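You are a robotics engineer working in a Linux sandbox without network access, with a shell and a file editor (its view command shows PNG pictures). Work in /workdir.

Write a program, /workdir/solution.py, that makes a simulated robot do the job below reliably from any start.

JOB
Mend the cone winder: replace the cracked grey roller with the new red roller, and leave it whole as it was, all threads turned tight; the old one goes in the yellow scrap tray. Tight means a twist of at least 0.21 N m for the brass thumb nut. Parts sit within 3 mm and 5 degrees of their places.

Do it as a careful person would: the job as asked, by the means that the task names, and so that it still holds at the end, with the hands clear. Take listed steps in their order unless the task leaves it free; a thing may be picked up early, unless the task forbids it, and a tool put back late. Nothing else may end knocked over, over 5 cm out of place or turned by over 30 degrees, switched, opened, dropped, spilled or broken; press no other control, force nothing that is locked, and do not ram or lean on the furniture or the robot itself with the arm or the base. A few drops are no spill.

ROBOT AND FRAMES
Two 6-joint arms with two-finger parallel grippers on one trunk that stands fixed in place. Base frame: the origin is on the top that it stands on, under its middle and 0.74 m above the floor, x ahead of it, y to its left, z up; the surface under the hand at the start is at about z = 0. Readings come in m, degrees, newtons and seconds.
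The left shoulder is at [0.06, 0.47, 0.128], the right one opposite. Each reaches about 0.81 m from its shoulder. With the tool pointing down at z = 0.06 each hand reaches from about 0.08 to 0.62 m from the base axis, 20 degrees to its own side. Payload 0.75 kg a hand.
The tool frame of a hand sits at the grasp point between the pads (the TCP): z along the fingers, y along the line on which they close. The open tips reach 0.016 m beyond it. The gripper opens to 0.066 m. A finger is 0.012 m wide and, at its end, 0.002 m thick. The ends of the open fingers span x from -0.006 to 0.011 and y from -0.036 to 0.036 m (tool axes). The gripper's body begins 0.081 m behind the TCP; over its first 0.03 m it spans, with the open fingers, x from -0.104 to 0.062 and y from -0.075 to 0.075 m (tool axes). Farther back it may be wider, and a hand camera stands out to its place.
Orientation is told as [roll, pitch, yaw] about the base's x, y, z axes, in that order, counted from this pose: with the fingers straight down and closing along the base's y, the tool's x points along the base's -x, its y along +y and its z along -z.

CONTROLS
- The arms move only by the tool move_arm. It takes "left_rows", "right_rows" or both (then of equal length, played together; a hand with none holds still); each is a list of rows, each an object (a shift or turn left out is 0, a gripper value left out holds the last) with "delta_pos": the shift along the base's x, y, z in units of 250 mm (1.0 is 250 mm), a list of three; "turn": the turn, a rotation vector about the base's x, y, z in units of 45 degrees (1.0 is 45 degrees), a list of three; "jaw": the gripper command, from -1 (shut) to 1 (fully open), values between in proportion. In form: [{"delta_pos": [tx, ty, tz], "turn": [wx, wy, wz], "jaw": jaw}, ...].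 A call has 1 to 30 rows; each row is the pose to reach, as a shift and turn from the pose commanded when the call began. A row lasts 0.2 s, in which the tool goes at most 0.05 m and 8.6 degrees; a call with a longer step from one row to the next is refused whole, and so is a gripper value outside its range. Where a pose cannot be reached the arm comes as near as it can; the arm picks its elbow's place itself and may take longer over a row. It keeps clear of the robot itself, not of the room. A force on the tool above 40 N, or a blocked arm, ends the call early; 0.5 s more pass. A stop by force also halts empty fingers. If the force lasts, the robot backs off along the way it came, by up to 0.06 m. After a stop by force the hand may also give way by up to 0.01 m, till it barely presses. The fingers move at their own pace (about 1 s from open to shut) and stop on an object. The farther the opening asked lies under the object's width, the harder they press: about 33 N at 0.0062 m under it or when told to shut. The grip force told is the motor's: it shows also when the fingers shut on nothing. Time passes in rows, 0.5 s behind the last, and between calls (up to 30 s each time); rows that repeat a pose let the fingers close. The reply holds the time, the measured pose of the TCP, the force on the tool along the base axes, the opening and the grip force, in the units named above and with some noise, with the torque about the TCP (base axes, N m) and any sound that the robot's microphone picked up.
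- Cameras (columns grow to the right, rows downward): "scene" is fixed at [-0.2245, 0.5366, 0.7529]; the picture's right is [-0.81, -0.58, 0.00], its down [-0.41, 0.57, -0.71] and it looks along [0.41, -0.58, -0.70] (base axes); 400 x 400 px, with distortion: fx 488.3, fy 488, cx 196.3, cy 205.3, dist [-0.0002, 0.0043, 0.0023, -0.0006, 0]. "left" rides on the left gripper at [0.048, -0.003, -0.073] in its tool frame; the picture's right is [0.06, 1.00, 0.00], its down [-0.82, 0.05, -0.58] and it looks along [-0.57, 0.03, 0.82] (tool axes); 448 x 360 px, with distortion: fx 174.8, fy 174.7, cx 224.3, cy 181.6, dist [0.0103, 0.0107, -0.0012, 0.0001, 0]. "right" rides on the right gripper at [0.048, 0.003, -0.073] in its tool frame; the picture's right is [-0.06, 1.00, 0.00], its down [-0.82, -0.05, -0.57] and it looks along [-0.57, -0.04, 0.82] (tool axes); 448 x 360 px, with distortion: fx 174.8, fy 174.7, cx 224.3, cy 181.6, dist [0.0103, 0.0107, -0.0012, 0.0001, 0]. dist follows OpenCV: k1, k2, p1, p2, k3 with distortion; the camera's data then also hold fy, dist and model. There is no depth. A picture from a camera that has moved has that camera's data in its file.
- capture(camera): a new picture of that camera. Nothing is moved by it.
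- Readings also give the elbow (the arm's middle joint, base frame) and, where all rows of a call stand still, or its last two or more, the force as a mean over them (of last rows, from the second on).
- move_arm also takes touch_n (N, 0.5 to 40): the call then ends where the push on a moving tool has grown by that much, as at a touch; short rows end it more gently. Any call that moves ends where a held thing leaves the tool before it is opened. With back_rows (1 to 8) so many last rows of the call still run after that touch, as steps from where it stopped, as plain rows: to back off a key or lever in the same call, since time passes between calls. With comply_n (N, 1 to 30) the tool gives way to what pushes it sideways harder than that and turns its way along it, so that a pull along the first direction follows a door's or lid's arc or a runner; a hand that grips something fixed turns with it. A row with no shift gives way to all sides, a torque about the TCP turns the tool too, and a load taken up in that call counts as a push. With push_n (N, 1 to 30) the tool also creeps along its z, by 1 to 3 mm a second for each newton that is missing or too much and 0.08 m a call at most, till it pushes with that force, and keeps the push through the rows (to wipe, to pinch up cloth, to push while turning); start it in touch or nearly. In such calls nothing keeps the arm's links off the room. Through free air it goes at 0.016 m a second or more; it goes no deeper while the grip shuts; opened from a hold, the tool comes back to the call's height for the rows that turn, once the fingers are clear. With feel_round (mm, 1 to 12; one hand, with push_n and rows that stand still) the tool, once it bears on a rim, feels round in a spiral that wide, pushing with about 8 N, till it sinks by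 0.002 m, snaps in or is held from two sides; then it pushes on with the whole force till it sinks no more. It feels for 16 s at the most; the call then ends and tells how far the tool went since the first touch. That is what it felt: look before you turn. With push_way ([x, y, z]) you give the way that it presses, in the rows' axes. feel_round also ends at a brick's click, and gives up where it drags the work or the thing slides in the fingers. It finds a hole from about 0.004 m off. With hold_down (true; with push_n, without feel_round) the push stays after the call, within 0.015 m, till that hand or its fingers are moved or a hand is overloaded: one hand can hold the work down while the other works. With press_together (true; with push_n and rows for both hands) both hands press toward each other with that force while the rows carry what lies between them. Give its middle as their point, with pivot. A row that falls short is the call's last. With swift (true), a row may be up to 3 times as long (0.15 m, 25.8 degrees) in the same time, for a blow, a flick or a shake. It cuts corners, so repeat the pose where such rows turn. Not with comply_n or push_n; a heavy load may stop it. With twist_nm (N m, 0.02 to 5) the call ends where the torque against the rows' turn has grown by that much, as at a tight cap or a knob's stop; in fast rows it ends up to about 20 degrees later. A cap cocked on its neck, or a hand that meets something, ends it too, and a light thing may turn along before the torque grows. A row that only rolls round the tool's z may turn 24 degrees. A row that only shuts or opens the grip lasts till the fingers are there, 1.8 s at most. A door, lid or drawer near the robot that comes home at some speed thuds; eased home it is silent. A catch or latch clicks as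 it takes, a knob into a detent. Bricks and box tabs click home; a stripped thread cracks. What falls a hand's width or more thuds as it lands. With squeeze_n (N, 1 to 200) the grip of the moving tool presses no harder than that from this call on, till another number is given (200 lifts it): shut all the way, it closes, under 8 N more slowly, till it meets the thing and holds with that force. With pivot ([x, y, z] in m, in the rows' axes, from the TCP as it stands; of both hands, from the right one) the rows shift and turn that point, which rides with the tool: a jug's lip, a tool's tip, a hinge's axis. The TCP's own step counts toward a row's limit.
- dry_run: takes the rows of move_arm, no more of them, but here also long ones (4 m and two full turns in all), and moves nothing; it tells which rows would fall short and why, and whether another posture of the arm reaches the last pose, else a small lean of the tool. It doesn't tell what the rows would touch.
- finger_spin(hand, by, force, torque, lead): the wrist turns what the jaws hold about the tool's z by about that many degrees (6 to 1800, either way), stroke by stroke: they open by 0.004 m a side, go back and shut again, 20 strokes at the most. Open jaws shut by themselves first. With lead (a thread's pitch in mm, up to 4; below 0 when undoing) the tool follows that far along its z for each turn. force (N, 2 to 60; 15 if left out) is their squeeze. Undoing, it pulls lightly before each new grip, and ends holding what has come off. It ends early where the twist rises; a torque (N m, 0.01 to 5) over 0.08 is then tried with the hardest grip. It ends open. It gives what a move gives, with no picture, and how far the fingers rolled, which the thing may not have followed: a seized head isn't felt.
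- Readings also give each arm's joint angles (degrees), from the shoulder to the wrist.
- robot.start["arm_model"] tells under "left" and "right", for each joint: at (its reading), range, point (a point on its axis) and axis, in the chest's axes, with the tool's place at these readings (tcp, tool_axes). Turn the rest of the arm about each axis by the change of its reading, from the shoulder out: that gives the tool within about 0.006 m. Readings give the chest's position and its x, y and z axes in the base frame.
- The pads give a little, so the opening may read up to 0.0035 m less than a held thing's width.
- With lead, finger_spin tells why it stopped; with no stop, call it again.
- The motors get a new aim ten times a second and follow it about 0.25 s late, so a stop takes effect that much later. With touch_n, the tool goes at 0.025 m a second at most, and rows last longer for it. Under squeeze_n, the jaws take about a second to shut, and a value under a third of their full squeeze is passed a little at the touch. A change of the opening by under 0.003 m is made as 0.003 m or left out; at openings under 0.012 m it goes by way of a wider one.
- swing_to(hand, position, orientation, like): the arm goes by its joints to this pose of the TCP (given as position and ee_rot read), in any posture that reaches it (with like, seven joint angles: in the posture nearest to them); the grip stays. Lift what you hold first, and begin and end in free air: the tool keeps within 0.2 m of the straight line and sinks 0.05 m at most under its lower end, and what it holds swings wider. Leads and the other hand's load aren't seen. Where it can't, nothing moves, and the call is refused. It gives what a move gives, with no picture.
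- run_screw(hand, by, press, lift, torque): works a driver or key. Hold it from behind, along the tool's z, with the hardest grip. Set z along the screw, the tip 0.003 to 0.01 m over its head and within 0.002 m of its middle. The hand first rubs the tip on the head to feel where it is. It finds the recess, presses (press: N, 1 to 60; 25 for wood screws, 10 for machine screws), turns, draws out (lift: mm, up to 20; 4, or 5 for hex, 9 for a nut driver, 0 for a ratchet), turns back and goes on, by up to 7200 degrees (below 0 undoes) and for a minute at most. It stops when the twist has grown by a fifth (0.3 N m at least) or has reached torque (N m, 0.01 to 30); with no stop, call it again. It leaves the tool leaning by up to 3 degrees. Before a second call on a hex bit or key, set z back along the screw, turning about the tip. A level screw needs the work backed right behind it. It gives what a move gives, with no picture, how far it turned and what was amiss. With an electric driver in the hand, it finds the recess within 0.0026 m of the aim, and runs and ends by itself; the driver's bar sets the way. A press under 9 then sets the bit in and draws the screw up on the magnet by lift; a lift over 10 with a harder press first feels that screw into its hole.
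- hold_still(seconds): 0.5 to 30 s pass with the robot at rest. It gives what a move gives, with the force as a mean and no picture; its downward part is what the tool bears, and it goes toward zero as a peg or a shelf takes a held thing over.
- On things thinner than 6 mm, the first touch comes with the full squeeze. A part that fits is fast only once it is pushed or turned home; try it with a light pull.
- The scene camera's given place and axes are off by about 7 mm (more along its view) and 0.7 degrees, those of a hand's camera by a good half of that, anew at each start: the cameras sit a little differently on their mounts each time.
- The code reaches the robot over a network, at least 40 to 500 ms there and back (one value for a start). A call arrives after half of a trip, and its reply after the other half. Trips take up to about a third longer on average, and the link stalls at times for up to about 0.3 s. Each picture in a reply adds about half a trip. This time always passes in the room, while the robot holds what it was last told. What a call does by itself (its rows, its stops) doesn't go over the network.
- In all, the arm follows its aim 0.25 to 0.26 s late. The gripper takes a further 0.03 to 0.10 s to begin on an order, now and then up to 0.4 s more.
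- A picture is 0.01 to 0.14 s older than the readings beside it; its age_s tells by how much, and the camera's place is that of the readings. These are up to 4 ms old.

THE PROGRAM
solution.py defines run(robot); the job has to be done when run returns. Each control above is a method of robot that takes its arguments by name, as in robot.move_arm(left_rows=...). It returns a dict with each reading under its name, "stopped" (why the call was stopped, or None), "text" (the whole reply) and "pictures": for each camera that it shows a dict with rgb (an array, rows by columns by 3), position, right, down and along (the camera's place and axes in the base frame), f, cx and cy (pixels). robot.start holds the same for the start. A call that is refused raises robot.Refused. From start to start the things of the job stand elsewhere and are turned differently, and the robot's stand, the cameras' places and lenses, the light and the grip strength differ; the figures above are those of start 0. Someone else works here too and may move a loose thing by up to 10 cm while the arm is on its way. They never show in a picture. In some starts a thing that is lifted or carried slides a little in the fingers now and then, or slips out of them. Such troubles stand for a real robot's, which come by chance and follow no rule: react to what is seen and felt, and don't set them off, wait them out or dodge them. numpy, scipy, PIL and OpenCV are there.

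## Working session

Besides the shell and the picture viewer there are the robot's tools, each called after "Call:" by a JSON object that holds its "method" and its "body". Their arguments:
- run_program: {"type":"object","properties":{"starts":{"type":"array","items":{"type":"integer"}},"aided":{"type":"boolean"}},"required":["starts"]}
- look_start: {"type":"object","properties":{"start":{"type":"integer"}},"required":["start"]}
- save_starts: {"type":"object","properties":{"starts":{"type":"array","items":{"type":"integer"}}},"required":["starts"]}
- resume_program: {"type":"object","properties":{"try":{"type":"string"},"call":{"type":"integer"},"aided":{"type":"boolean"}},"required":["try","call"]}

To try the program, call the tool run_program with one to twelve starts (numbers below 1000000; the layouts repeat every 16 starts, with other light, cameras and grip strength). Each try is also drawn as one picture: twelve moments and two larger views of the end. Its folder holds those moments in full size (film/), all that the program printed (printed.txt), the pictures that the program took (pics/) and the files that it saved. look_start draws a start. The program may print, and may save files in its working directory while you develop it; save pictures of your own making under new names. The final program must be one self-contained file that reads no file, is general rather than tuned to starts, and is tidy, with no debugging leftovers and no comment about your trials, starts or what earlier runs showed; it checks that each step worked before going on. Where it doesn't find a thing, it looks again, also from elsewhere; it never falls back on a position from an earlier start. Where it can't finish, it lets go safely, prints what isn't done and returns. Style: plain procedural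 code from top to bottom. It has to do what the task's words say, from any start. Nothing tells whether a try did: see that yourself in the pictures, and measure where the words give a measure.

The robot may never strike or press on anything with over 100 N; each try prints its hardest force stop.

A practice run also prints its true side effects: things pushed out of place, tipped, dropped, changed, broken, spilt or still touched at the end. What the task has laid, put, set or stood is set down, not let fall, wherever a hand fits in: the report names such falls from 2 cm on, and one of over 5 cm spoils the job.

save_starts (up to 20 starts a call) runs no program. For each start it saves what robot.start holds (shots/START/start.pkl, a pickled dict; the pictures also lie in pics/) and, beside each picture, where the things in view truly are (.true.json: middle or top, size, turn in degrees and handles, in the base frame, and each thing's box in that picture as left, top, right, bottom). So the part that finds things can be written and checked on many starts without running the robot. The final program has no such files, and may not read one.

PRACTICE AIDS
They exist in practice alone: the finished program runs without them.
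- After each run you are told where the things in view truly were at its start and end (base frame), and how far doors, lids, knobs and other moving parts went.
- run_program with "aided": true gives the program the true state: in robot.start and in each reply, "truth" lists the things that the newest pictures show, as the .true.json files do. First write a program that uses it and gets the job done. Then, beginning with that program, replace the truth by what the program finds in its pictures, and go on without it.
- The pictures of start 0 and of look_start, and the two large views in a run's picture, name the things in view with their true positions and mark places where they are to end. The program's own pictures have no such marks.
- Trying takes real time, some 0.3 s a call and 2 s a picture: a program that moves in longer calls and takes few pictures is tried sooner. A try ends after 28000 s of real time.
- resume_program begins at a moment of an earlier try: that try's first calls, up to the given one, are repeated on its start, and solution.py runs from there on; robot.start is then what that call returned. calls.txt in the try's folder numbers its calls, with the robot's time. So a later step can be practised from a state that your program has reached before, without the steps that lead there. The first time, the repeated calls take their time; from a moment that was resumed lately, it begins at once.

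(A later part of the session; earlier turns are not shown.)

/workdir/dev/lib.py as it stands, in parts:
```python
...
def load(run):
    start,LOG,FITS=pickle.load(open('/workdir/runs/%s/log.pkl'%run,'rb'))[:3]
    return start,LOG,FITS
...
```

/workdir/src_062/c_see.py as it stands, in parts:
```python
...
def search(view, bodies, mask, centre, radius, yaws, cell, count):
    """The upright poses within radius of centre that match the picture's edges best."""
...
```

Call:
{"method": "run_program", "body": {"starts": [57,58,59,60,61,62,63,64]}}

```text
start 57: the program ran to its end; ended at 988 s after 404 calls; force stops 0; side effects: none; picture: runs/065_start57/film.png
truly, at the start (base frame, m): blue winder base middle [0.188, 0.035, 0.052], turned -85.0 degrees; crank wheel middle [0.185, 0.08, 0.043], turned -85.0 degrees; new red roller middle [0.108, -0.241, 0.03], turned -69.0 degrees; bridge bar middle [0.19, 0.008, 0.044], turned -85.0 degrees; cream winding core middle [0.19, 0.008, 0.099], turned -85.0 degrees; brass thumb nut middle [0.144, 0.004, 0.055], turned -85.0 degrees; brass thumb nut middle [0.237, 0.012, 0.055], turned -85.0 degrees; cracked grey roller middle [0.19, 0.008, 0.042], turned -85.0 degrees; scrap top [0.141, 0.266, 0.004], turned -65.0 degrees; cone winder leaflet middle [0.43, -0.029, 0.133], turned -105.0 degrees; yellow scrap tray middle [0.141, 0.266, 0.013], turned -65.0 degrees; spares board middle [0.108, -0.241, 0.003], turned -69.0 degrees
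truly, at the end (base frame, m): blue winder base middle [0.188, 0.035, 0.052], turned -86.0 degrees; crank wheel middle [0.185, 0.08, 0.043], turned -82.0 degrees; new red roller middle [0.108, -0.241, 0.03], turned -69.0 degrees; bridge bar middle [0.19, 0.007, 0.044], turned -86.0 degrees; cream winding core middle [0.392, -0.551, 0.043], turned -89.0 degrees; brass thumb nut middle [0.143, 0.004, 0.055], turned -86.0 degrees; brass thumb nut middle [0.268, 0.029, 0.008], turned -6.0 degrees; cracked grey roller middle [0.19, 0.007, 0.042], turned -86.0 degrees; scrap top [0.141, 0.266, 0.004], turned -65.0 degrees; yellow scrap tray middle [0.141, 0.266, 0.013], turned -65.0 degrees; blue towel middle [0.29, 0.566, 0.026], its own corners [[0.234, 0.48, 0.009], [0.267, 0.535, 0.001], [0.325, 0.65, 0.001], [0.23, 0.53, 0.014]], 16% lying open; spares board middle [0.108, -0.241, 0.003], turned -69.0 degrees; cone winder leaflet middle [0.43, -0.029, 0.133], turned -105.0 degrees
 257   !! DROP far nut at [256.   6.  85.]
 259   XX go_over: the far nut slipped
Trouble: the far nut slipped.
 289    XX locate: the far nut is not to be seen within reach
Trouble: the far nut is not to be seen within reach.
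 315    XX locate: the far nut is not to be seen within reach
Trouble: the far nut is not to be seen within reach.
 349    XX locate: the far nut is not to be seen within reach
Trouble: the far nut is not to be seen within reach.
 377    XX locate: the far nut is not to be seen within reach
Trouble: the far nut is not to be seen within reach.
 403    XX locate: the far nut is not to be seen within reach
Trouble: the far nut is not to be seen within reach.
Not done: unscrew the far nut; unscrew the near nut; take off the bar; calibrate the left arm; put the grey roller in the tray; fit the red roller; put the bar back; screw the far nut tight; screw the near nut tight; put the cone core back; take the hand away.
cpu 87.6 calls 404 pics 90

start 58: the program ran to its end; ended at 2582 s after 1414 calls; force stops 0; side effects: none; picture: runs/065_start58/film.png
truly, at the start (base frame, m): blue winder base middle [0.178, 0.034, 0.052], turned -116.0 degrees; crank wheel middle [0.198, 0.075, 0.043], turned -116.0 degrees; new red roller middle [0.105, -0.246, 0.03], turned -79.0 degrees; bridge bar middle [0.166, 0.009, 0.044], turned -116.0 degrees; cream winding core middle [0.166, 0.009, 0.099], turned -116.0 degrees; brass thumb nut middle [0.124, 0.03, 0.055], turned -116.0 degrees; brass thumb nut middle [0.209, -0.011, 0.055], turned -116.0 degrees; cracked grey roller middle [0.166, 0.009, 0.042], turned -116.0 degrees; scrap top [0.214, 0.289, 0.004], turned -100.0 degrees; cone winder leaflet middle [0.434, -0.035, 0.133], turned -93.0 degrees; yellow scrap tray middle [0.214, 0.289, 0.013], turned -100.0 degrees; spares board middle [0.105, -0.246, 0.003], turned -79.0 degrees
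truly, at the end (base frame, m): blue winder base middle [0.178, 0.032, 0.052], turned -116.0 degrees; crank wheel middle [0.198, 0.073, 0.043], turned -116.0 degrees; new red roller middle [0.166, 0.008, 0.042], turned -101.0 degrees; bridge bar middle [0.166, 0.008, 0.044], turned -116.0 degrees; cream winding core middle [0.165, 0.007, 0.099], turned -99.0 degrees; brass thumb nut middle [0.124, 0.028, 0.055], turned -31.0 degrees; brass thumb nut middle [0.208, -0.013, 0.055], turned 67.0 degrees; cracked grey roller middle [0.211, 0.29, 0.028], turned 45.0 degrees; scrap top [0.214, 0.289, 0.004], turned -100.0 degrees; yellow scrap tray middle [0.214, 0.289, 0.013], turned -100.0 degrees; spares board middle [0.104, -0.246, 0.003], turned -79.0 degrees; blue towel middle [0.29, 0.566, 0.026], its own corners [[0.234, 0.48, 0.009], [0.267, 0.535, 0.001], [0.325, 0.65, 0.001], [0.23, 0.53, 0.014]], 16% lying open; cone winder leaflet middle [0.434, -0.035, 0.133], turned -93.0 degrees
  54   !! DROP core at [ 358. -518.   28.]
  56   XX go_over: the core slipped
Trouble: the core slipped.
 263   !! DROP far nut at [ 193. -282.   26.]
 265   XX go_over: the far nut slipped
Trouble: the far nut slipped.
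 477   !! DROP near nut at [ 158. -133.  100.]
 479   XX go_over: the near nut slipped
Trouble: the near nut slipped.
 505    XX locate: the near nut is not to be seen within reach
Trouble: the near nut is not to be seen within reach.
 659   !! DROP bar at [ 298. -622.   29.]
 661   XX go_over: the bar slipped
Trouble: the bar slipped.
 747  !! DROP grey roller at [186. 131.  82.]
 749  XX go_over: the grey roller slipped
Trouble: the grey roller slipped.
 824   !! DROP red roller at [ 105. -251.   30.]
 826   XX go_over: the red roller slipped
Trouble: the red roller slipped.
The far nut is tight: the wrist read 0.43 N m.
The near nut is tight: the wrist read 0.45 N m.
The winder is mended.
cpu 73.6 calls 1414 pics 195

start 59: the program ran to its end; ended at 3225 s after 1589 calls; force stops 0; side effects: none; picture: runs/065_start59/film.png
truly, at the start (base frame, m): blue winder base middle [0.169, -0.015, 0.052], turned -73.0 degrees; crank wheel middle [0.156, 0.028, 0.043], turned -73.0 degrees; new red roller middle [0.159, -0.259, 0.03], turned -74.0 degrees; bridge bar middle [0.177, -0.041, 0.044], turned -73.0 degrees; cream winding core middle [0.177, -0.041, 0.099], turned -73.0 degrees; brass thumb nut middle [0.132, -0.055, 0.055], turned -73.0 degrees; brass thumb nut middle [0.222, -0.028, 0.055], turned -73.0 degrees; cracked grey roller middle [0.177, -0.041, 0.042], turned -73.0 degrees; scrap top [0.201, 0.265, 0.004], turned -85.0 degrees; cone winder leaflet middle [0.434, -0.015, 0.133], turned -88.0 degrees; spares board middle [0.159, -0.259, 0.003], turned -74.0 degrees; yellow scrap tray middle [0.201, 0.265, 0.013], turned -85.0 degrees
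truly, at the end (base frame, m): blue winder base middle [0.166, -0.021, 0.052], turned -71.0 degrees; crank wheel middle [0.151, 0.021, 0.043], turned -72.0 degrees; new red roller middle [0.175, -0.047, 0.042], turned -51.0 degrees; bridge bar middle [0.175, -0.047, 0.044], turned -71.0 degrees; cream winding core middle [0.175, -0.047, 0.099], turned -148.0 degrees; brass thumb nut middle [0.131, -0.063, 0.055], turned 155.0 degrees; brass thumb nut middle [0.219, -0.032, 0.055], turned -161.0 degrees; cracked grey roller middle [0.2, 0.261, 0.028], turned 57.0 degrees; scrap top [0.201, 0.265, 0.004], turned -85.0 degrees; yellow scrap tray middle [0.201, 0.265, 0.013], turned -85.0 degrees; spares board middle [0.159, -0.259, 0.003], turned -74.0 degrees; blue towel middle [0.29, 0.566, 0.026], its own corners [[0.234, 0.48, 0.009], [0.267, 0.535, 0.001], [0.325, 0.65, 0.001], [0.23, 0.53, 0.014]], 16% lying open; cone winder leaflet middle [0.434, -0.015, 0.133], turned -88.0 degrees
truly, parts that move: left window handle turns from 0 (shut) to 90 (open) degrees: 0 at the start, 0 to 0 on the way, 0 at the end
  53   !! DROP core at [ 182. -155.  115.]
  55   XX go_over: the core slipped
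Trouble: the core slipped.
 397   !! DROP far nut at [ 198. -240.   62.]
 399   XX go_over: the far nut slipped
Trouble: the far nut slipped.
 660   !! DROP near nut at [ 257. -381.   26.]
 662   XX go_over: the near nut slipped
Trouble: the near nut slipped.
 728   !! DROP bar at [ 179. -114.  116.]
 730   XX go_over: the bar slipped
Trouble: the bar slipped.
 850  !! DROP grey roller at [184.  -6. 111.]
 852  XX go_over: the grey roller slipped
Trouble: the grey roller slipped.
 923   !! DROP red roller at [171. -53. 110.]
 925   XX go_over: the red roller slipped
Trouble: the red roller slipped.
The far nut is tight: the wrist read 0.42 N m.
The near nut is tight: the wrist read 0.41 N m.
The winder is mended.
cpu 85.2 calls 1589 pics 212

start 60: the program ran to its end; ended at 3139 s after 1780 calls; force stops 0; side effects: none; picture: runs/065_start60/film.png
truly, at the start (base frame, m): blue winder base middle [0.173, 0.006, 0.052], turned -122.0 degrees; crank wheel middle [0.197, 0.045, 0.043], turned -122.0 degrees; new red roller middle [0.123, -0.224, 0.03], turned -84.0 degrees; bridge bar middle [0.159, -0.017, 0.044], turned -122.0 degrees; cream winding core middle [0.159, -0.017, 0.099], turned -122.0 degrees; brass thumb nut middle [0.119, 0.008, 0.055], turned -122.0 degrees; brass thumb nut middle [0.199, -0.042, 0.055], turned -122.0 degrees; cracked grey roller middle [0.159, -0.017, 0.042], turned -122.0 degrees; scrap top [0.12, 0.257, 0.004], turned -123.0 degrees; cone winder leaflet middle [0.439, -0.065, 0.133], turned -91.0 degrees; spares board middle [0.123, -0.224, 0.003], turned -84.0 degrees; yellow scrap tray middle [0.12, 0.257, 0.013], turned -123.0 degrees
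truly, at the end (base frame, m): blue winder base middle [0.173, 0.001, 0.052], turned -120.0 degrees; crank wheel middle [0.196, 0.039, 0.043], turned -120.0 degrees; new red roller middle [0.159, -0.023, 0.042], turned -112.0 degrees; bridge bar middle [0.159, -0.022, 0.044], turned -120.0 degrees; cream winding core middle [0.159, -0.023, 0.099], turned 104.0 degrees; brass thumb nut middle [0.118, 0.001, 0.055], turned -164.0 degrees; brass thumb nut middle [0.199, -0.047, 0.055], turned 29.0 degrees; cracked grey roller middle [0.118, 0.258, 0.028], turned -35.0 degrees; scrap top [0.12, 0.256, 0.004], turned -124.0 degrees; yellow scrap tray middle [0.12, 0.256, 0.013], turned -124.0 degrees; blue towel middle [0.29, 0.566, 0.026], its own corners [[0.234, 0.48, 0.009], [0.267, 0.535, 0.001], [0.325, 0.65, 0.001], [0.23, 0.53, 0.014]], 16% lying open; spares board middle [0.095, -0.196, 0.003], turned -67.0 degrees; cone winder leaflet middle [0.439, -0.065, 0.133], turned -91.0 degrees
  53   !! DROP core at [ 392. -558.   28.]
  55   XX go_over: the core slipped
Trouble: the core slipped.
 269   !! DROP far nut at [ 193. -249.   27.]
 271   XX go_over: the far nut slipped
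Trouble: the far nut slipped.
 290   XX take_from_table: the hand did not get down to the far nut
Trouble: the hand did not get down to the far nut.
 507   !! DROP near nut at [123.   2. 108.]
 509   XX go_over: the near nut slipped
Trouble: the near nut slipped.
 669    !! move_arm t=1210.3 stopped=stopped in row 6 (right hand): the held thing left the tool; the commanded pose is now the measured one stopped i
 669    XX draw_off: the bar slipped
Trouble: the bar slipped.
 698   !! DROP bar at [166. -48. 117.]
 700   XX go_over: the bar slipped
Trouble: the bar slipped.
 828   !! DROP red roller at [ 135. -144.  114.]
 830   XX go_over: the red roller slipped
Trouble: the red roller slipped.
 915   !! move_arm t=1615.7 stopped=stopped in row 21 (right hand): the held thing left the tool; the commanded pose is now the measured one stopped i
 915   XX go_over: the bar slipped
Trouble: the bar slipped.
1095    XX pass_tip: the bar does not go on
Trouble: the bar does not go on.
The far nut is tight: the wrist read 0.40 N m.
The near nut is tight: the wrist read 0.39 N m.
1652   !! move_arm t=2926.7 stopped=stopped in row 18 (right hand): the held thing left the tool; the commanded pose is now the measured one stopped i
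1652   XX go_over: the core slipped
Trouble: the core slipped.
1770    XX see_grip: the core slipped
Trouble: the core slipped.
The winder is mended.
cpu 72.9 calls 1780 pics 263

start 61: the program ran to its end; ended at 1597 s after 874 calls; force stops 0; side effects: none; picture: runs/065_start61/film.png
truly, at the start (base frame, m): blue winder base middle [0.184, -0.122, 0.052], turned -89.0 degrees; crank wheel middle [0.183, -0.077, 0.043], turned -89.0 degrees; new red roller middle [0.16, -0.335, 0.03], turned -55.0 degrees; bridge bar middle [0.184, -0.149, 0.044], turned -89.0 degrees; cream winding core middle [0.184, -0.149, 0.099], turned -89.0 degrees; brass thumb nut middle [0.137, -0.15, 0.055], turned -89.0 degrees; brass thumb nut middle [0.231, -0.148, 0.055], turned -89.0 degrees; cracked grey roller middle [0.184, -0.149, 0.042], turned -89.0 degrees; scrap top [0.104, 0.218, 0.004], turned -130.0 degrees; blue towel middle [0.29, 0.466, 0.026], its own corners [[0.234, 0.38, 0.009], [0.267, 0.435, 0.001], [0.325, 0.55, 0.001], [0.23, 0.43, 0.014]], 16% lying open; spares board middle [0.16, -0.335, 0.003], turned -55.0 degrees
truly, at the end (base frame, m): blue winder base middle [0.183, -0.123, 0.052], turned -88.0 degrees; crank wheel middle [0.181, -0.078, 0.043], turned -89.0 degrees; new red roller middle [0.183, -0.151, 0.042], turned -56.0 degrees; bridge bar middle [0.507, -0.611, 0.004], turned 1.0 degrees; cream winding core middle [0.404, -0.553, 0.043], turned -91.0 degrees; brass thumb nut middle [0.36, -0.477, 0.008], turned -141.0 degrees; brass thumb nut middle [0.305, -0.478, 0.008], turned -137.0 degrees; cracked grey roller middle [0.085, 0.171, 0.02], turned 93.0 degrees; scrap top [0.104, 0.218, 0.004],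 turned -130.0 degrees; blue towel middle [0.29, 0.466, 0.026], its own corners [[0.234, 0.38, 0.009], [0.267, 0.435, 0.001], [0.325, 0.55, 0.001], [0.23, 0.43, 0.014]], 16% lying open; spares board middle [0.159, -0.335, 0.003], turned -55.0 degrees; yellow scrap tray middle [0.104, 0.218, 0.013], turned -130.0 degrees; cone winder leaflet middle [0.417, -0.056, 0.133], turned -94.0 degrees
  52   !! DROP core at [ 393. -557.   30.]
  54   XX go_over: the core slipped
Trouble: the core slipped.
 256   !! move_arm t=494.6 stopped=None heard: thud
 256   !! DROP far nut at [ 202. -269.  114.]
 258   XX go_over: the far nut slipped
Trouble: the far nut slipped.
 458   !! DROP near nut at [ 348. -477.   25.]
 460   XX go_over: the near nut slipped
Trouble: the near nut slipped.
 537   !! DROP bar at [ 187. -193.  114.]
 539   XX go_over: the bar slipped
Trouble: the bar slipped.
 625  !! DROP grey roller at [118. 216.  34.]
 627  XX go_over: the grey roller slipped
Trouble: the grey roller slipped.
 787    XX pass_tip: the bar has shifted in the fingers
Trouble: the bar has shifted in the fingers.
 809    XX pass_tip: the bar has shifted in the fingers
Trouble: the bar has shifted in the fingers.
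 822    XX pass_tip: the bar has shifted in the fingers
Trouble: the bar has shifted in the fingers.
 835    XX pass_tip: the bar has shifted in the fingers
Trouble: the bar has shifted in the fingers.
 848    XX pass_tip: the bar has shifted in the fingers
Trouble: the bar has shifted in the fingers.
 861    XX pass_tip: the bar has shifted in the fingers
Trouble: the bar has shifted in the fingers.
Not done: put the bar back; screw the far nut tight; screw the near nut tight; put the cone core back; take the hand away.
cpu 41.1 calls 874 pics 151

start 62: the program ran to its end; ended at 1436 s after 742 calls; force stops 0; side effects: none; picture: runs/065_start62/film.png
truly, at the start (base frame, m): blue winder base middle [0.181, -0.075, 0.052], turned -99.0 degrees; crank wheel middle [0.189, -0.03, 0.043], turned -99.0 degrees; new red roller middle [0.181, -0.326, 0.03], turned -70.0 degrees; bridge bar middle [0.177, -0.102, 0.044], turned -99.0 degrees; cream winding core middle [0.177, -0.102, 0.099], turned -99.0 degrees; brass thumb nut middle [0.131, -0.094, 0.055], turned -99.0 degrees; brass thumb nut middle [0.224, -0.109, 0.055], turned -99.0 degrees; cracked grey roller middle [0.177, -0.102, 0.042], turned -99.0 degrees; scrap top [0.106, 0.243, 0.004], turned -111.0 degrees; blue towel middle [0.29, 0.516, 0.026], its own corners [[0.234, 0.43, 0.009], [0.267, 0.485, 0.001], [0.325, 0.6, 0.001], [0.23, 0.48, 0.014]], 16% lying open; spares board middle [0.181, -0.326, 0.003], turned -70.0 degrees; yellow scrap tray middle [0.106, 0.243, 0.013], turned -111.0 degrees
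truly, at the end (base frame, m): blue winder base middle [0.181, -0.075, 0.052], turned -99.0 degrees; crank wheel middle [0.189, -0.03, 0.043], turned -99.0 degrees; new red roller middle [0.181, -0.326, 0.03], turned -70.0 degrees; bridge bar middle [0.3, -0.635, 0.004], turned 88.0 degrees; cream winding core middle [0.396, -0.572, 0.043], turned -92.0 degrees; brass thumb nut middle [0.358, -0.496, 0.008], turned -100.0 degrees; brass thumb nut middle [0.302, -0.494, 0.008], turned -114.0 degrees; cracked grey roller middle [0.138, 0.241, 0.02], turned -9.0 degrees; scrap top [0.102, 0.279, 0.004], turned -109.0 degrees; spares board middle [0.181, -0.326, 0.003], turned -70.0 degrees; blue towel middle [0.29, 0.516, 0.026], its own corners [[0.234, 0.43, 0.009], [0.267, 0.485, 0.001], [0.325, 0.6, 0.001], [0.23, 0.48, 0.014]], 16% lying open; yellow scrap tray middle [0.102, 0.279, 0.013], turned -109.0 degrees; cone winder leaflet middle [0.422, 0.007, 0.133], turned -80.0 degrees
 219   !! DROP far nut at [ 270. -441.   27.]
 221   XX go_over: the far nut slipped
Trouble: the far nut slipped.
 426   !! DROP near nut at [ 355. -483.   25.]
 428   XX go_over: the near nut slipped
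Trouble: the near nut slipped.
 509   !! DROP bar at [ 196. -331.   63.]
 511   XX go_over: the bar slipped
Trouble: the bar slipped.
 639  !! DROP grey roller at [113. 220.  32.]
 641  XX go_over: the grey roller slipped
Trouble: the grey roller slipped.
 660    XX locate: the grey roller is not to be seen within reach
Trouble: the grey roller is not to be seen within reach.
 679    XX locate: the grey roller is not to be seen within reach
Trouble: the grey roller is not to be seen within reach.
 696    XX locate: the grey roller is not to be seen within reach
Trouble: the grey roller is not to be seen within reach.
 715    XX locate: the grey roller is not to be seen within reach
Trouble: the grey roller is not to be seen within reach.
 741    XX locate: the grey roller is not to be seen within reach
Trouble: the grey roller is not to be seen within reach.
Not done: put the grey roller in the tray; fit the red roller; put the bar back; screw the far nut tight; screw the near nut tight; put the cone core back; take the hand away.
cpu 106.9 calls 742 pics 136

start 63: the program ran to its end; ended at 1471 s after 717 calls; force stops 0; side effects: none; picture: runs/065_start63/film.png
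truly, at the start (base frame, m): blue winder base middle [0.185, -0.103, 0.052], turned -96.0 degrees; crank wheel middle [0.19, -0.059, 0.043], turned -96.0 degrees; new red roller middle [0.219, -0.371, 0.03], turned -101.0 degrees; bridge bar middle [0.182, -0.131, 0.044], turned -96.0 degrees; cream winding core middle [0.182, -0.131, 0.099], turned -96.0 degrees; brass thumb nut middle [0.135, -0.126, 0.055], turned -96.0 degrees; brass thumb nut middle [0.228, -0.136, 0.055], turned -96.0 degrees; cracked grey roller middle [0.182, -0.131, 0.042], turned -96.0 degrees; scrap top [0.218, 0.229, 0.004], turned -74.0 degrees; blue towel middle [0.29, 0.466, 0.026], its own corners [[0.234, 0.38, 0.009], [0.267, 0.435, 0.001], [0.325, 0.55, 0.001], [0.23, 0.43, 0.014]], 16% lying open; spares board middle [0.219, -0.371, 0.003], turned -101.0 degrees; cone winder leaflet middle [0.417, -0.103, 0.133], turned -92.0 degrees; yellow scrap tray middle [0.218, 0.229, 0.013], turned -74.0 degrees
truly, at the end (base frame, m): blue winder base middle [0.185, -0.104, 0.052], turned -96.0 degrees; crank wheel middle [0.189, -0.059, 0.043], turned -96.0 degrees; new red roller middle [0.219, -0.371, 0.03], turned -101.0 degrees; bridge bar middle [0.182, -0.131, 0.044], turned -96.0 degrees; cream winding core middle [0.392, -0.555, 0.043], turned -75.0 degrees; brass thumb nut middle [0.161, -0.128, 0.063], turned 29.0 degrees; brass thumb nut middle [0.293, -0.48, 0.008], turned -119.0 degrees; cracked grey roller middle [0.181, -0.131, 0.042], turned -96.0 degrees; scrap top [0.218, 0.229, 0.004], turned -74.0 degrees; spares board middle [0.219, -0.371, 0.003], turned -101.0 degrees; blue towel middle [0.29, 0.466, 0.026], its own corners [[0.234, 0.38, 0.009], [0.267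, 0.435, 0.001], [0.325, 0.55, 0.001], [0.23, 0.43, 0.014]], 16% lying open; yellow scrap tray middle [0.218, 0.229, 0.013], turned -74.0 degrees; cone winder leaflet middle [0.417, -0.103, 0.133], turned -92.0 degrees
  49   !! DROP core at [ 320. -470.   30.]
  51   XX go_over: the core slipped
Trouble: the core slipped.
 312   !! DROP far nut at [ 217. -354.   55.]
 314   XX go_over: the far nut slipped
Trouble: the far nut slipped.
 525   !! DROP near nut at [ 156. -163.   93.]
 527   XX go_over: the near nut slipped
Trouble: the near nut slipped.
 561    XX locate: the near nut is not to be seen within reach
Trouble: the near nut is not to be seen within reach.
 586    XX locate: the near nut is not to be seen within reach
Trouble: the near nut is not to be seen within reach.
 608    XX locate: the near nut is not to be seen within reach
Trouble: the near nut is not to be seen within reach.
 692    XX locate: the near nut is not to be seen within reach
Trouble: the near nut is not to be seen within reach.
 716    XX locate: the near nut is not to be seen within reach
Trouble: the near nut is not to be seen within reach.
Not done: unscrew the near nut; take off the bar; calibrate the left arm; put the grey roller in the tray; fit the red roller; put the bar back; screw the far nut tight; screw the near nut tight; put the cone core back; take the hand away.
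cpu 61.2 calls 717 pics 121

start 64: the program ran to its end; ended at 2367 s after 1295 calls; force stops 0; side effects: none; picture: runs/065_start64/film.png
truly, at the start (base frame, m): blue winder base middle [0.163, 0.037, 0.052], turned -79.0 degrees; crank wheel middle [0.155, 0.082, 0.043], turned -79.0 degrees; new red roller middle [0.213, -0.262, 0.03], turned -116.0 degrees; bridge bar middle [0.169, 0.01, 0.044], turned -79.0 degrees; cream winding core middle [0.169, 0.01, 0.099], turned -79.0 degrees; brass thumb nut middle [0.122, 0.002, 0.055], turned -79.0 degrees; brass thumb nut middle [0.215, 0.019, 0.055], turned -79.0 degrees; cracked grey roller middle [0.169, 0.01, 0.042], turned -79.0 degrees; scrap top [0.16, 0.291, 0.004], turned -92.0 degrees; cone winder leaflet middle [0.43, -0.08, 0.133], turned -85.0 degrees; yellow scrap tray middle [0.16, 0.291, 0.013], turned -92.0 degrees; spares board middle [0.213, -0.262, 0.003], turned -116.0 degrees
truly, at the end (base frame, m): blue winder base middle [0.163, 0.035, 0.052], turned -80.0 degrees; crank wheel middle [0.155, 0.079, 0.043], turned -80.0 degrees; new red roller middle [0.168, 0.008, 0.042], turned -102.0 degrees; bridge bar middle [0.168, 0.009, 0.044], turned -80.0 degrees; cream winding core middle [0.168, 0.008, 0.099], turned -68.0 degrees; brass thumb nut middle [0.121, 0.0, 0.055], turned 144.0 degrees; brass thumb nut middle [0.214, 0.016, 0.055], turned 99.0 degrees; cracked grey roller middle [0.159, 0.27, 0.028], turned 2.0 degrees; scrap top [0.16, 0.291, 0.004], turned -92.0 degrees; yellow scrap tray middle [0.16, 0.291, 0.013], turned -92.0 degrees; spares board middle [0.213, -0.263, 0.003], turned -116.0 degrees; blue towel middle [0.29, 0.566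, 0.026], its own corners [[0.234, 0.48, 0.009], [0.267, 0.535, 0.001], [0.325, 0.65, 0.001], [0.23, 0.53, 0.014]], 16% lying open; cone winder leaflet middle [0.43, -0.08, 0.133], turned -85.0 degrees
  58   !! DROP core at [ 394. -560.   27.]
  60   XX go_over: the core slipped
Trouble: the core slipped.
 567    !! move_arm t=1077.5 stopped=stopped in row 7 (left hand): the held thing left the tool; the commanded pose is now the measured one stopped in
 567    XX draw_off: the grey roller slipped
Trouble: the grey roller slipped.
 600  !! DROP grey roller at [164. 292.  34.]
 602  XX go_over: the grey roller slipped
Trouble: the grey roller slipped.
 633   !! DROP red roller at [187. -88. 114.]
 635   XX go_over: the red roller slipped
Trouble: the red roller slipped.
 728   !! move_arm t=1346.2 stopped=None heard: thud
 728   !! DROP bar at [171. -42. 110.]
 730   XX go_over: the bar slipped
Trouble: the bar slipped.
 857   !! move_arm t=1554.8 stopped=None heard: thud
 857   !! DROP far nut at [215.  -9. 111.]
 859   XX go_over: the far nut slipped
Trouble: the far nut slipped.
The far nut is tight: the wrist read 0.42 N m.
The near nut is tight: the wrist read 0.44 N m.
The winder is mended.
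cpu 53.8 calls 1295 pics 174
```

```bash
cd /workdir; awk '$1>=259 && $1<=316' runs/065_start57/trace.txt | cut -c1-170; echo; awk '$1>=740 && $1<=823' runs/065_start61/trace.txt | cut -c1-190
```

```text
 259   XX go_over: the far nut slipped
 259 recover ['far nut']
 263  look f127 0.96/280 W [206.9 1.7 -0.1 | -0.1 0.2 -86.6]
 265  look f128 0.96/282 W [207.0 1.8 -0.1 | -0.1 0.2 -86.6]
 265  seat far nut f134 0.28/21 False
 265 park ['far nut']
 265  take_from_table ['far nut']
 265   locate ['far nut']
 265    close_in ['far nut']
 267     loose far nut [286  22  -1] 1 f136 0.80/32; upturned nut [290  28  -3] 6 f192 0.67/37 
 267     no reach
 270    loose far nut [286  22  -1] 0 f275 0.79/31; upturned nut [286  23   0] 0 f293 0.55/23 
 270    close_in ['far nut']
 272     loose far nut [290  27  -6] 5 f403 1.00/53; upturned nut [289  27  -4] 6 f470 0.90/55 
 272     no reach
 274    loose far nut [285  21   1] 0 f553 0.93/14; far nut [279  17  13] 0 f559 0.93/13 
 274    close_in ['far nut']
 276     loose  none, best ['f661 0.49/34 [122 181   4]', 'f687 0.46/37 [134 188   8]']
 278    loose far nut [285  21   2] 0 f722 1.00/13; far nut [279  11  14] 0 f728 1.00/12 
 280    loose far nut [281   4  12] 0 f820 0.72/13; nut on its rim [141 140  14] 105 f876 0.65/11 
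 280    close_in ['far nut']
 282     loose  none, best ['f966 0.55/48 [150 118  17]', 'f967 0.53/48 [150 118  18]']
 282    close_in ['far nut']
 284     loose  none, best ['f1110 0.46/26 [145  83  34]', 'f1104 0.38/20 [147  85  15]']
 284    close_in ['far nut']
 286     loose upturned nut [289  29  -4] 4 f1258 0.82/46; far nut [286  22  -2] 0 f1131 0.76/37 
 286     no reach
 289    loose  none, best ['f1337 0.41/11 [ 393 -573    2]', 'f1340 0.37/11 [ 417 -571    2]']
 289    push_clear ['far nut', 'far nut']
 289    pushed False from [286.  22.  -1.] to [255.   6.   0.] tool yaw 90 axis [-0.01 -0.17]
 289    push_clear ['far nut', 'far nut']
 289    pushed False from [290.  27.  -6.] to [255.   6.   0.] tool yaw 90 axis [-0.01 -0.17]
 289    push_clear ['far nut', 'upturned nut']
 289    pushed False from [289.  29.  -4.] to [255.   6.   0.] tool yaw 90 axis [-0.01 -0.17]
 289    XX locate: the far nut is not to be seen within reach
 289 recover ['far nut']
 289 park ['far nut']
 289  take_from_table ['far nut']
 289   locate ['far nut']
 289    close_in ['far nut']
 292     loose far nut [286  22  -1] 0 f1349 0.82/32; upturned nut [290  28  -3] 7 f1405 0.70/38 
 292     no reach
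 295    loose far nut [286  22  -1] 0 f1488 0.79/31; upturned nut [286  23   0] 0 f1506 0.57/26 
 295    close_in ['far nut']
 297     loose far nut [287  27  -7] 0 f1620 1.00/56; upturned nut [289  26  -1] 9 f1683 0.82/53 
 297     no reach
 299    loose far nut [285  22   1] 0 f1766 0.93/14; far nut [279  17  13] 0 f1772 0.87/13 
 301    loose far nut [285  20   3] 0 f1856 1.00/14; far nut [279  11  14] 0 f1862 0.91/10 
 301    close_in ['far nut']
 303     loose  none, best ['f1963 0.48/14 [ 178 -268    2]', 'f1969 0.48/14 [ 178 -269    2]']
 306    loose nut on its rim [178 102  31] 110 f2042 0.68/13; far nut [279   0  15] 0 f1982 0.74/14 
 306    close_in ['far nut']
 308     loose  none, best ['f2129 0.39/21 [160  79  14]', 'f2122 0.38/19 [158  81   2]']
 308    close_in ['far nut']
 310     loose far nut [289  29  -6] 8 f2201 0.90/47; upturned nut [289  29  -3] 5 f2275 0.84/49 
 310     no reach
 310    close_in ['far nut']
 312     loose  none, best ['f2401 0.49/21 [162  97   2]', 'f2357 0.25/22 [196 112  31]']
 315    loose  none, best ['f2452 0.41/11 [ 406 -576    2]', 'f2454 0.41/11 [ 394 -574    2]']
 315    push_clear ['far nut', 'far nut']
 315    pushed False from [286.  22.  -1.] to [255.   6.   0.] tool yaw 90 axis [-0.01 -0.16]
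 315    push_clear ['far nut', 'far nut']
 315    pushed False from [287.  27.  -7.] to [255.   6.   0.] tool yaw 90 axis [-0.01 -0.16]
 315    push_clear ['far nut', 'far nut']
 315    pushed False from [289.  29.  -6.] to [255.   6.   0.] tool yaw 90 axis [-0.01 -0.16]
 315    XX locate: the far nut is not to be seen within reach
 315 recover ['far nut']
 315 park ['far nut']
 315  take_from_table ['far nut']
 315   locate ['far nut']
 315    close_in ['far nut']

 740    grip True f1399 0.68/172 [0.5 -0.1 0.7 | 0.3 -4.0 0.3]
 740    look f1400 0.99/304 W [185.2 -157.1 1.0 | -0.1 -0.2 -89.6] held 0.68/172 grip [0.5 -0.1 0.7 | 0.3 -4.0 0.3] seat [-1.0 -1.0 7.1 | -0.7 -0.8 -0.0]
 741    dip -4.9 -> [-0.8 -0.5 10.1 | -0.3 -0.9 0.0] w 25.2 F [ 3  7 -8] b -2.1 Tz 0.03
 742    grip True f1403 0.72/183 [0.5 -0.1 0.6 | 0.3 -3.9 0.2]
 742    look f1404 0.99/318 W [185.2 -157.4 1.4 | -0.0 -0.2 -89.6] held 0.72/183 grip [0.5 -0.1 0.6 | 0.3 -3.9 0.2] seat [-0.8 -0.3 9.7 | -0.4 -0.8 0.0]
 750    settle True [-0.1 0.2 0.0 | 0.3 0.2 0.0]
 751    dip 9.9 -> [-1.2 -1.1 6.6 | -1.0 0.1 -0.0] w 25.2 F [-3 -6 13] b 11.1 Tz 0.03
 752    grip True f1407 0.73/188 [0.6 -0.0 0.8 | 0.2 -4.8 0.3]
 752    look f1408 1.00/306 W [185.0 -157.3 1.1 | 0.0 -0.2 -89.6] held 0.73/188 grip [0.6 -0.0 0.8 | 0.2 -4.8 0.3] seat [-1.0 -1.1 7.1 | -1.0 -0.7 -0.1]
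 753    dip -4.9 -> [-0.7 -0.8 10.2 | -0.7 -0.9 -0.0] w 25.2 F [  3   4 -10] b -2.4 Tz -0.03
 754    grip True f1411 0.72/181 [0.6 -0.0 0.7 | 0.3 -4.8 0.3]
 754    look f1412 1.00/321 W [185.2 -157.2 1.4 | 0.0 -0.2 -89.6] held 0.72/181 grip [0.6 -0.0 0.7 | 0.3 -4.8 0.3] seat [-0.9 -1.0 9.8 | -0.7 -0.9 0.0]
 755    settle True [0.1 -0.0 0.8 | 0.2 0.2 -0.1]
 756    dip 9.2 -> [-1.0 -1.0 6.4 | -0.8 0.1 0.1] w 25.2 F [-3 -8 12] b 11.4 Tz 0.09
 757    grip True f1415 0.71/186 [0.6 -0.1 0.7 | 0.2 -5.8 0.3]
 757    look f1416 1.00/314 W [184.9 -157.4 1.0 | 0.1 -0.2 -89.6] held 0.71/186 grip [0.6 -0.1 0.7 | 0.2 -5.8 0.3] seat [-0.6 -0.8 6.9 | -0.9 -0.8 0.1]
 758    dip -5.1 -> [-0.6 -0.6 9.0 | -0.7 -1.0 0.0] w 25.2 F [ 4  8 -5] b -0.9 Tz 0.04
 759    grip True f1419 0.74/189 [0.6 -0.0 0.8 | 0.3 -5.7 0.3]
 759    look f1420 0.99/324 W [185.2 -157.2 1.3 | 0.1 -0.2 -89.6] held 0.74/189 grip [0.6 -0.0 0.8 | 0.3 -5.7 0.3] seat [-0.8 -0.8 8.8 | -0.7 -0.9 0.0]
 760    settle True [-0.1 0.1 -0.6 | 0.6 -0.2 0.0]
 761    dip 10.6 -> [-1.2 -1.1 6.5 | -1.2 0.7 -0.1] w 25.2 F [-4 -9 10] b 9.9 Tz 0.03
 762    grip True f1423 0.63/169 [0.7 -0.1 0.9 | 0.2 -7.2 0.3]
 762    look f1424 1.00/311 W [185.1 -157.2 1.0 | 0.1 -0.2 -89.6] held 0.63/169 grip [0.7 -0.1 0.9 | 0.2 -7.2 0.3] seat [-1.0 -1.1 6.9 | -1.2 -0.8 -0.0]
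 763    dip -5.1 -> [-0.9 -1.0 9.7 | -1.0 -0.9 -0.1] w 25.2 F [ 2  6 -9] b -2.3 Tz -0.02
 764    look f1426 1.00/326 W [185.2 -157.4 1.5 | 0.1 -0.2 -89.6] held 0.76/200 grip [0.7 -0.1 0.9 | 0.3 -7.1 0.3] seat [-1.1 -0.8 9.3 | -1.0 -0.9 -0.1]
 766    settle True [0.3 -0.0 -0.0 | 0.5 -0.2 -0.1]
 767    dip 10.0 -> [-1.1 -1.0 6.4 | -1.1 0.6 0.0] w 25.2 F [-3 -9 11] b 10.6 Tz -0.04
 768    grip True f1429 0.63/167 [0.8 -0.1 1.1 | 0.3 -8.5 0.3]
 768    look f1430 0.99/315 W [185.3 -157.3 1.2 | 0.1 -0.2 -89.6] held 0.63/167 grip [0.8 -0.1 1.1 | 0.3 -8.5 0.3] seat [-1.0 -1.1 6.8 | -1.0 -0.7 0.0]
 769    dip -5.2 -> [-0.9 -0.8 10.2 | -0.7 -0.9 0.1] w 25.2 F [ 2  8 -8] b -2.2 Tz 0.00
 770    look f1432 0.98/336 W [185.1 -157.4 1.5 | 0.2 -0.2 -89.6] held 0.81/217 grip [0.8 -0.0 1.1 | 0.2 -8.4 0.3] seat [-0.6 -0.7 9.9 | -0.8 -0.7 0.1]
 771    settle True [0.1 0.3 0.8 | 0.3 0.0 -0.1]
 772    dip 9.2 -> [-1.0 -0.4 6.4 | -0.8 0.3 0.2] w 25.2 F [ -2 -10  12] b 11.9 Tz 0.06
 773    look f1434 0.99/327 W [185.1 -157.4 1.2 | 0.3 -0.2 -89.6] held 0.79/211 grip [0.9 -0.1 1.2 | 0.2 -9.2 0.3] seat [-0.9 -0.4 6.8 | -0.8 -0.4 0.3]
 774    dip -5.2 -> [-0.6 0.2 10.5 | -0.5 -0.6 0.2] w 25.2 F [ 4  9 -6] b -2.0 Tz 0.07
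 775    look f1436 1.00/343 W [185.1 -157.3 1.2 | 0.2 -0.1 -89.6] held 0.81/215 grip [0.9 -0.1 1.1 | 0.2 -9.3 0.3] seat [-0.7 0.1 10.4 | -0.5 -0.8 0.1]
 783    settle True [-0.5 0.3 -0.7 | 0.4 -0.0 -0.1]
 784    dip 10.6 -> [-1.1 -1.0 6.8 | -1.3 0.6 -0.0] w 25.2 F [-3 -9 10] b 9.8 Tz 0.01
 785    look f1438 1.00/322 W [185.2 -157.5 1.2 | 0.3 -0.2 -89.6] held 0.83/221 grip [0.9 -0.1 1.2 | 0.2 -10.5 0.3] seat [-1.1 -0.9 6.9 | -1.3 -0.6 -0.0]
 786    dip -5.1 -> [-1.1 -0.4 9.7 | -1.1 -0.9 0.0] w 25.2 F [  0   0 -10] b -1.2 Tz -0.05
 787    look f1440 0.98/332 W [185.1 -157.6 1.4 | 0.3 -0.1 -89.6] held 0.85/227 grip [0.9 -0.1 1.3 | 0.1 -10.5 0.3] seat [-0.9 -0.3 9.6 | -1.1 -0.8 -0.0]
 787    XX pass_tip: the bar has shifted in the fingers
 787 recover ['bar']
 787  draw_off 
 795   slide True [-0.4 0.8 0.1 | 0.3 -0.2 0.0] w 25.2 F [-1  2 -9] b -0.8 Tz 0.03
 796   look f1442 1.00/230 W [185.3 -157.5 0.8 | 0.2 -0.0 -89.6] held 0.79/210 grip [1.0 -0.1 1.4 | 0.1 -10.5 0.2] seat [-0.5 -1.1 69.4 | -1.5 -0.7 -0.0]
 798  carried at 112
 799  look f1444 0.99/265 W [185.3 -157.5 0.3 | 0.1 0.0 -89.6] held 0.82/220 grip [1.1 -0.1 1.5 | 0.2 -10.0 0.2] seat [0.6 -0.2 82.5 | -0.4 -9.7 0.0]
 799 refit ['bar']
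 800  put_on 
 801   carried at 113
 802   look f1447 1.00/226 W [184.5 -157.9 0.6 | 0.1 0.0 -89.6] held 0.80/215 grip [1.1 -0.1 1.6 | 0.2 -10.2 0.2] seat [1.4 -0.8 72.6 | -0.3 -0.6 0.2]
 802   pass_tip 
 808    slide True [0.7 0.8 1.2 | 0.3 -0.2 -0.0] w 25.2 F [0 1 6] b 0.0 Tz 0.09
 809    look f1449 1.00/309 W [185.1 -157.7 1.0 | 0.2 0.0 -89.6] held 0.81/216 grip [0.9 -0.0 1.7 | 0.2 -10.7 0.2] seat [-2.4 -1.7 28.7 | -0.3 -0.2 0.1]
 809    XX pass_tip: the bar has shifted in the fingers
 809 recover ['bar']
 811  carried at 115
 812  look f1451 0.98/262 W [186.0 -157.2 0.6 | 0.2 0.1 -89.6] held 0.82/221 grip [1.1 -0.1 1.5 | 0.2 -10.0 0.2] seat [0.2 -0.5 84.8 | -0.1 -9.7 0.3]
 812 refit ['bar']
 813  put_on 
 814   carried at 114
 815   look f1454 1.00/220 W [184.6 -158.2 0.2 | 0.2 -0.1 -89.6] held 0.79/211 grip [1.0 -0.1 1.5 | 0.3 -10.3 0.2] seat [1.6 0.5 74.5 | 0.4 -0.7 -0.1]
 815   pass_tip 
 821    slide True [-0.2 -0.2 0.9 | 0.2 -0.1 -0.1] w 25.2 F [1 0 6] b 0.1 Tz 0.08
 822    look f1456 1.00/310 W [185.3 -157.3 1.0 | 0.2 0.0 -89.6] held 0.79/211 grip [0.9 -0.0 1.7 | 0.3 -10.6 0.2] seat [-1.6 -1.3 28.4 | -0.3 -0.2 0.2]
 822    XX pass_tip: the bar has shifted in the fingers
 822 recover ['bar']
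```

```bash
cd /workdir; python3 - <<'E'
import pickle,glob,re,numpy as np
np.set_printoptions(precision=1,suppress=True,linewidth=220)
for r in sorted(glob.glob('runs/06[125]_*')):
    L=pickle.load(open(r+'/log.pkl','rb'));c=L[4]['centres']
    T=open(r+'/trace.txt').read().split('\n');on=False;out=[]
    for l in T:
        if re.search(r"(refit|screw_on) \[",l): on="'bar'" in l
        m=re.search(r'dip (\d+\.\d) -> \[(\S+) (\S+) (\S+) ',l)
        if on and m and float(m.group(4))<9: out.append('(%s %s%s)'%(m.group(2),m.group(3),'!' if float(m.group(4))>5.2 else ''))
    print(r[5:],*['%s %s'%(k[:4],v*1e3) for k,v in c.items() if k in('bar',)],' '.join(out[:9]))
E
grep -n -B8 -A4 "draw_off" runs/065_start61/trace.txt | awk '$2>=515 && $2<=537' | cut -c1-200
```

```text
061_start22 bar [-0.4 -0.9] (2.4 -1.2)
061_start35 bar [ 0.5 -0.8] (-0.3 -1.4)
061_start36 bar [-0.3 -0.8] (0.2 -1.3)
061_start40 bar [ 0.1 -1.2] (0.1 -1.3)
061_start41 bar [-0.3 -1.3] (-0.5 -1.6)
061_start42 bar [-0.1 -0.5] (0.4 -1.5)
061_start43 bar [-0.5  0.1] (-1.2 -0.9)
061_start44 bar [-0.2  0.3] (0.9 -0.6)
062_start45 
062_start46 
062_start47 bar [0.8 0.8] (-0.5 -0.8)
062_start48 bar [-0.7 -0.5] (-1.2 -0.9)
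062_start49 bar [0.3 0. ] (0.1 -1.0)
062_start50 bar [ 0.3 -0.8] (-0.3 -0.5)
062_start51 bar [-0.5 -0.7] (-1.8 -0.9!) (-1.5 -0.5!) (-1.3 -1.1)
062_start52 bar [0.2 0.3] (0.0 -0.6)
062_start53 bar [-0.  -0.1] (1.8 -0.7!) (-0.9 -0.3!) (-1.1 -0.9)
062_start54 bar [ 0.4 -0.8] (-0.1 -1.0)
062_start55 bar [-0.1 -0.6] (0.5 -0.7!) (-0.3 -0.5!) (-0.2 -0.7)
062_start56 bar [ 0.2 -0.8] (-1.0 -0.3!) (-0.4 -0.4)
065_start57 
065_start58 bar [-1.  -0.9] (-0.7 -0.7)
065_start59 bar [-0.1 -0.8] (-0.3 -1.4)
065_start60 bar [1.5 1.5] (0.9 -0.2!) (0.6 -0.8)
065_start61 bar [-1.1 -0.8] (-1.1 -0.9!) (-1.2 -1.1!) (-1.0 -1.0!) (-1.2 -1.1!) (-1.1 -1.0!) (-1.0 -0.4!) (-1.1 -1.0!)
065_start62 bar [ 0. -0.] 
065_start63 
065_start64 bar [-0.2  0.3] (-0.3 -0.6)
174- 518   slide True [0.9 0.5 0.3 | -0.0 0.4 -0.1] w 41.6 F [1 1 6] b 0.0 Tz -0.01
175- 522   settle True [0.0 -0.1 0.2 | -0.4 -0.1 0.2]
176- 524   grip True f1183 0.56/139 [0.3 -0.1 0.3 | -0.4 -1.7 0.2]
177- 524   look f1184 0.96/280 W [185.1 -157.1 1.6 | 0.0 -0.2 -89.6] held 0.56/139 grip [0.3 -0.1 0.3 | -0.4 -1.7 0.2] seat [0.3 -0.4 -0.8 | 0.1 -1.6 0.0]
178: 524   draw_off 
179- 534    slide True [-0.0 0.6 1.2 | 0.6 -0.3 -0.0] w 25.2 F [ 5  9 -4] b -1.1 Tz 0.00
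180- 535    grip True f1187 0.70/171 [0.3 -0.2 -0.6 | -0.4 -0.8 0.2]
181- 535    look f1188 1.00/273 W [185.4 -157.3 0.6 | 0.1 0.0 -89.6] held 0.70/171 grip [0.3 -0.2 -0.6 | -0.4 -0.8 0.2] seat [0.1 -0.7 67.8 | -0.6 -0.3 0.1]
182- 536  grip True f1191 0.70/172 [0.3 -0.2 -0.6 | -0.4 -0.7 0.2]
```

```bash
cd /workdir; awk '$1>=636 && $1<=742' runs/065_start62/trace.txt | grep -v "loose  none\|close_in" | cut -c1-170 | head -60; echo; awk '$1>=527 && $1<=700' runs/065_start63/trace.txt | grep -v "loose  none\|close_in" | cut -c1-170 | head -70
```

```text
 636    slide True [-0.3 1.0 -0.7 | 0.3 0.5 0.2] w 14.3 F [-2 14 -9] b 0.0 Tz -0.03
 637    look f1040 1.00/271 W [175.8 -103.3 0.1 | 0.1 0.1 -99.4] held 0.92/107 grip [-15.8 -0.1 3.6 | 0.1 22.6 -0.0] seat [0.5 -1.0 91.3 | -0.5 -0.2 -159.3]
 639  !! DROP grey roller at [113. 220.  32.]
 641  XX go_over: the grey roller slipped
 641 recover ['grey roller']
 642 scrap ['grey roller']
 647  in tray False
 647  take_from_table ['grey roller']
 647   locate ['grey roller']
 654    loose lying roller [ 123 -113   11] 87 f1250 0.52/16; lying roller [ 130 -109   12] 83 f1232 0.48/15 
 660    XX locate: the grey roller is not to be seen within reach
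 660 recover ['grey roller']
 660 scrap ['grey roller']
 664  in tray False
 664  take_from_table ['grey roller']
 664   locate ['grey roller']
 669    loose lying roller [ 117 -115   12] 84 f1585 0.58/15; roller on its rim [ 114 -128   16] -2 f1529 0.44/12 
 673    loose lying roller [ 129 -107   12] 82 f1748 0.59/17; lying roller [ 122 -113   12] 85 f1767 0.44/14 
 675    loose roller on its rim [304 192   2] 108 f1813 0.40/23 
 679    XX locate: the grey roller is not to be seen within reach
 679 recover ['grey roller']
 679 scrap ['grey roller']
 683  in tray False
 683  take_from_table ['grey roller']
 683   locate ['grey roller']
 690    loose lying roller [ 129 -111   11] 82 f2114 0.52/16; lying roller [ 122 -115   11] 82 f2132 0.50/15 
 694    loose lying roller [ 122 -126   12] 90 f2360 0.42/14; lying roller [ 126 -130   12] 56 f2340 0.41/13 
 696    XX locate: the grey roller is not to be seen within reach
 696 recover ['grey roller']
 696 scrap ['grey roller']
 700  in tray False
 700  take_from_table ['grey roller']
 700   locate ['grey roller']
 707    loose lying roller [ 130 -110   12] 81 f2638 0.57/17 
 711    loose lying roller [ 128 -125   12] -43 f2884 0.42/13; roller on its rim [ 134 -140   14] -15 f2828 0.41/11 
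 715    XX locate: the grey roller is not to be seen within reach
 715 recover ['grey roller']
 715 scrap ['grey roller']
 719  in tray False
 719  take_from_table ['grey roller']
 719   locate ['grey roller']
 726    loose lying roller [ 122 -116   11] -105 f3269 0.50/12; lying roller [138 -88  16] -8 f3253 0.55/12 
 735    loose roller on its rim [304 192   2] 109 f3588 0.41/24; lying roller [ 128 -126   11] -46 f3629 0.50/14 
 739    loose roller on its rim [244 455   4] 2 f3677 0.44/20 
 741    XX locate: the grey roller is not to be seen within reach
 741 give_up ['grey roller']
 741  retire 

 527   XX go_over: the near nut slipped
 527 recover ['near nut']
 530  look f1019 0.88/227 W [193.7 -137.4 -0.3 | 0.2 0.3 -97.1]
 532  look f1020 0.79/222 W [193.7 -137.2 -0.1 | 0.2 0.3 -97.0]
 532  seat near nut f1026 0.26/21 False
 532 park ['near nut']
 532  take_from_table ['near nut']
 532   locate ['near nut']
 541    loose nut on its rim [ 172 -404    2] 170 f1372 0.52/17; nut on its rim [ 271 -338    2] 78 f1370 0.48/12 
 545     loose nut on its rim [ 281 -349    2] 169 f1437 0.52/16; nut on its rim [ 280 -348    2] 170 f1443 0.52/16 
 546     reach yaw -11 tilt 30
 554    loose nut on its rim [193 151   4] 43 f1565 0.50/9 
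 559    loose nut on its rim [ 261 -432    2] 81 f1653 0.48/10 
 561    XX locate: the near nut is not to be seen within reach
 561 recover ['near nut']
 561 park ['near nut']
 561  take_from_table ['near nut']
 561   locate ['near nut']
 570    loose nut on its rim [ 172 -404    2] 170 f2064 0.55/18; nut on its rim [ 172 -404    2] 170 f2080 0.55/18 
 574     loose nut on its rim [ 281 -348    2] 169 f2146 0.52/16; nut on its rim [ 280 -348    2] 170 f2152 0.52/16 
 575     reach yaw -11 tilt 30
 581    loose nut on its rim [201 150   3] 100 f2242 0.50/9 
 586    XX locate: the near nut is not to be seen within reach
 586 recover ['near nut']
 586 park ['near nut']
 586  take_from_table ['near nut']
 586   locate ['near nut']
 595    loose nut on its rim [ 172 -404    2] 169 f2665 0.50/17; nut on its rim [ 172 -403    2] 170 f2680 0.50/17 
 601    loose nut on its rim [193 148   3] 44 f2814 0.56/10 
 606    loose nut on its rim [ 261 -432    2] 81 f2903 0.48/10; nut on its rim [ 278 -349    1] 80 f2901 0.47/9 
 608    XX locate: the near nut is not to be seen within reach
 608 recover ['near nut']
 608 park ['near nut']
 608  take_from_table ['near nut']
 608   locate ['near nut']
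 617    loose nut on its rim [ 178 -409    2] 82 f3328 0.42/14; nut on its rim [ 272 -337    2] 77 f3329 0.48/12 
 619     loose nut on its rim [ 179 -416    2] 80 f3369 0.53/16 
 630     no reach
 632     loose nut on its rim [ 280 -348    2] 169 f3401 0.52/16; nut on its rim [ 281 -348    2] 169 f3394 0.52/16 
 633     reach yaw -11 tilt 30
 641    loose nut on its rim [201 151   3] 100 f3521 0.50/9 
 646    loose nut on its rim [ 260 -432    2] 84 f3612 0.48/10 
 648     loose nut on its rim [ 265 -427    2] 169 f3640 0.52/15; nut on its rim [ 266 -427    2] 169 f3634 0.52/15 
 649     reach yaw -11 tilt 0
 652    push_clear ['near nut', 'nut on its rim']
 692    pushed False from [ 179. -416.    2.] to [ 156. -165.    0.] tool yaw -11 axis [ 0.01 -0.  ]
 692    XX locate: the near nut is not to be seen within reach
 692 recover ['near nut']
 692 park ['near nut']
 692  take_from_table ['near nut']
 692   locate ['near nut']
```

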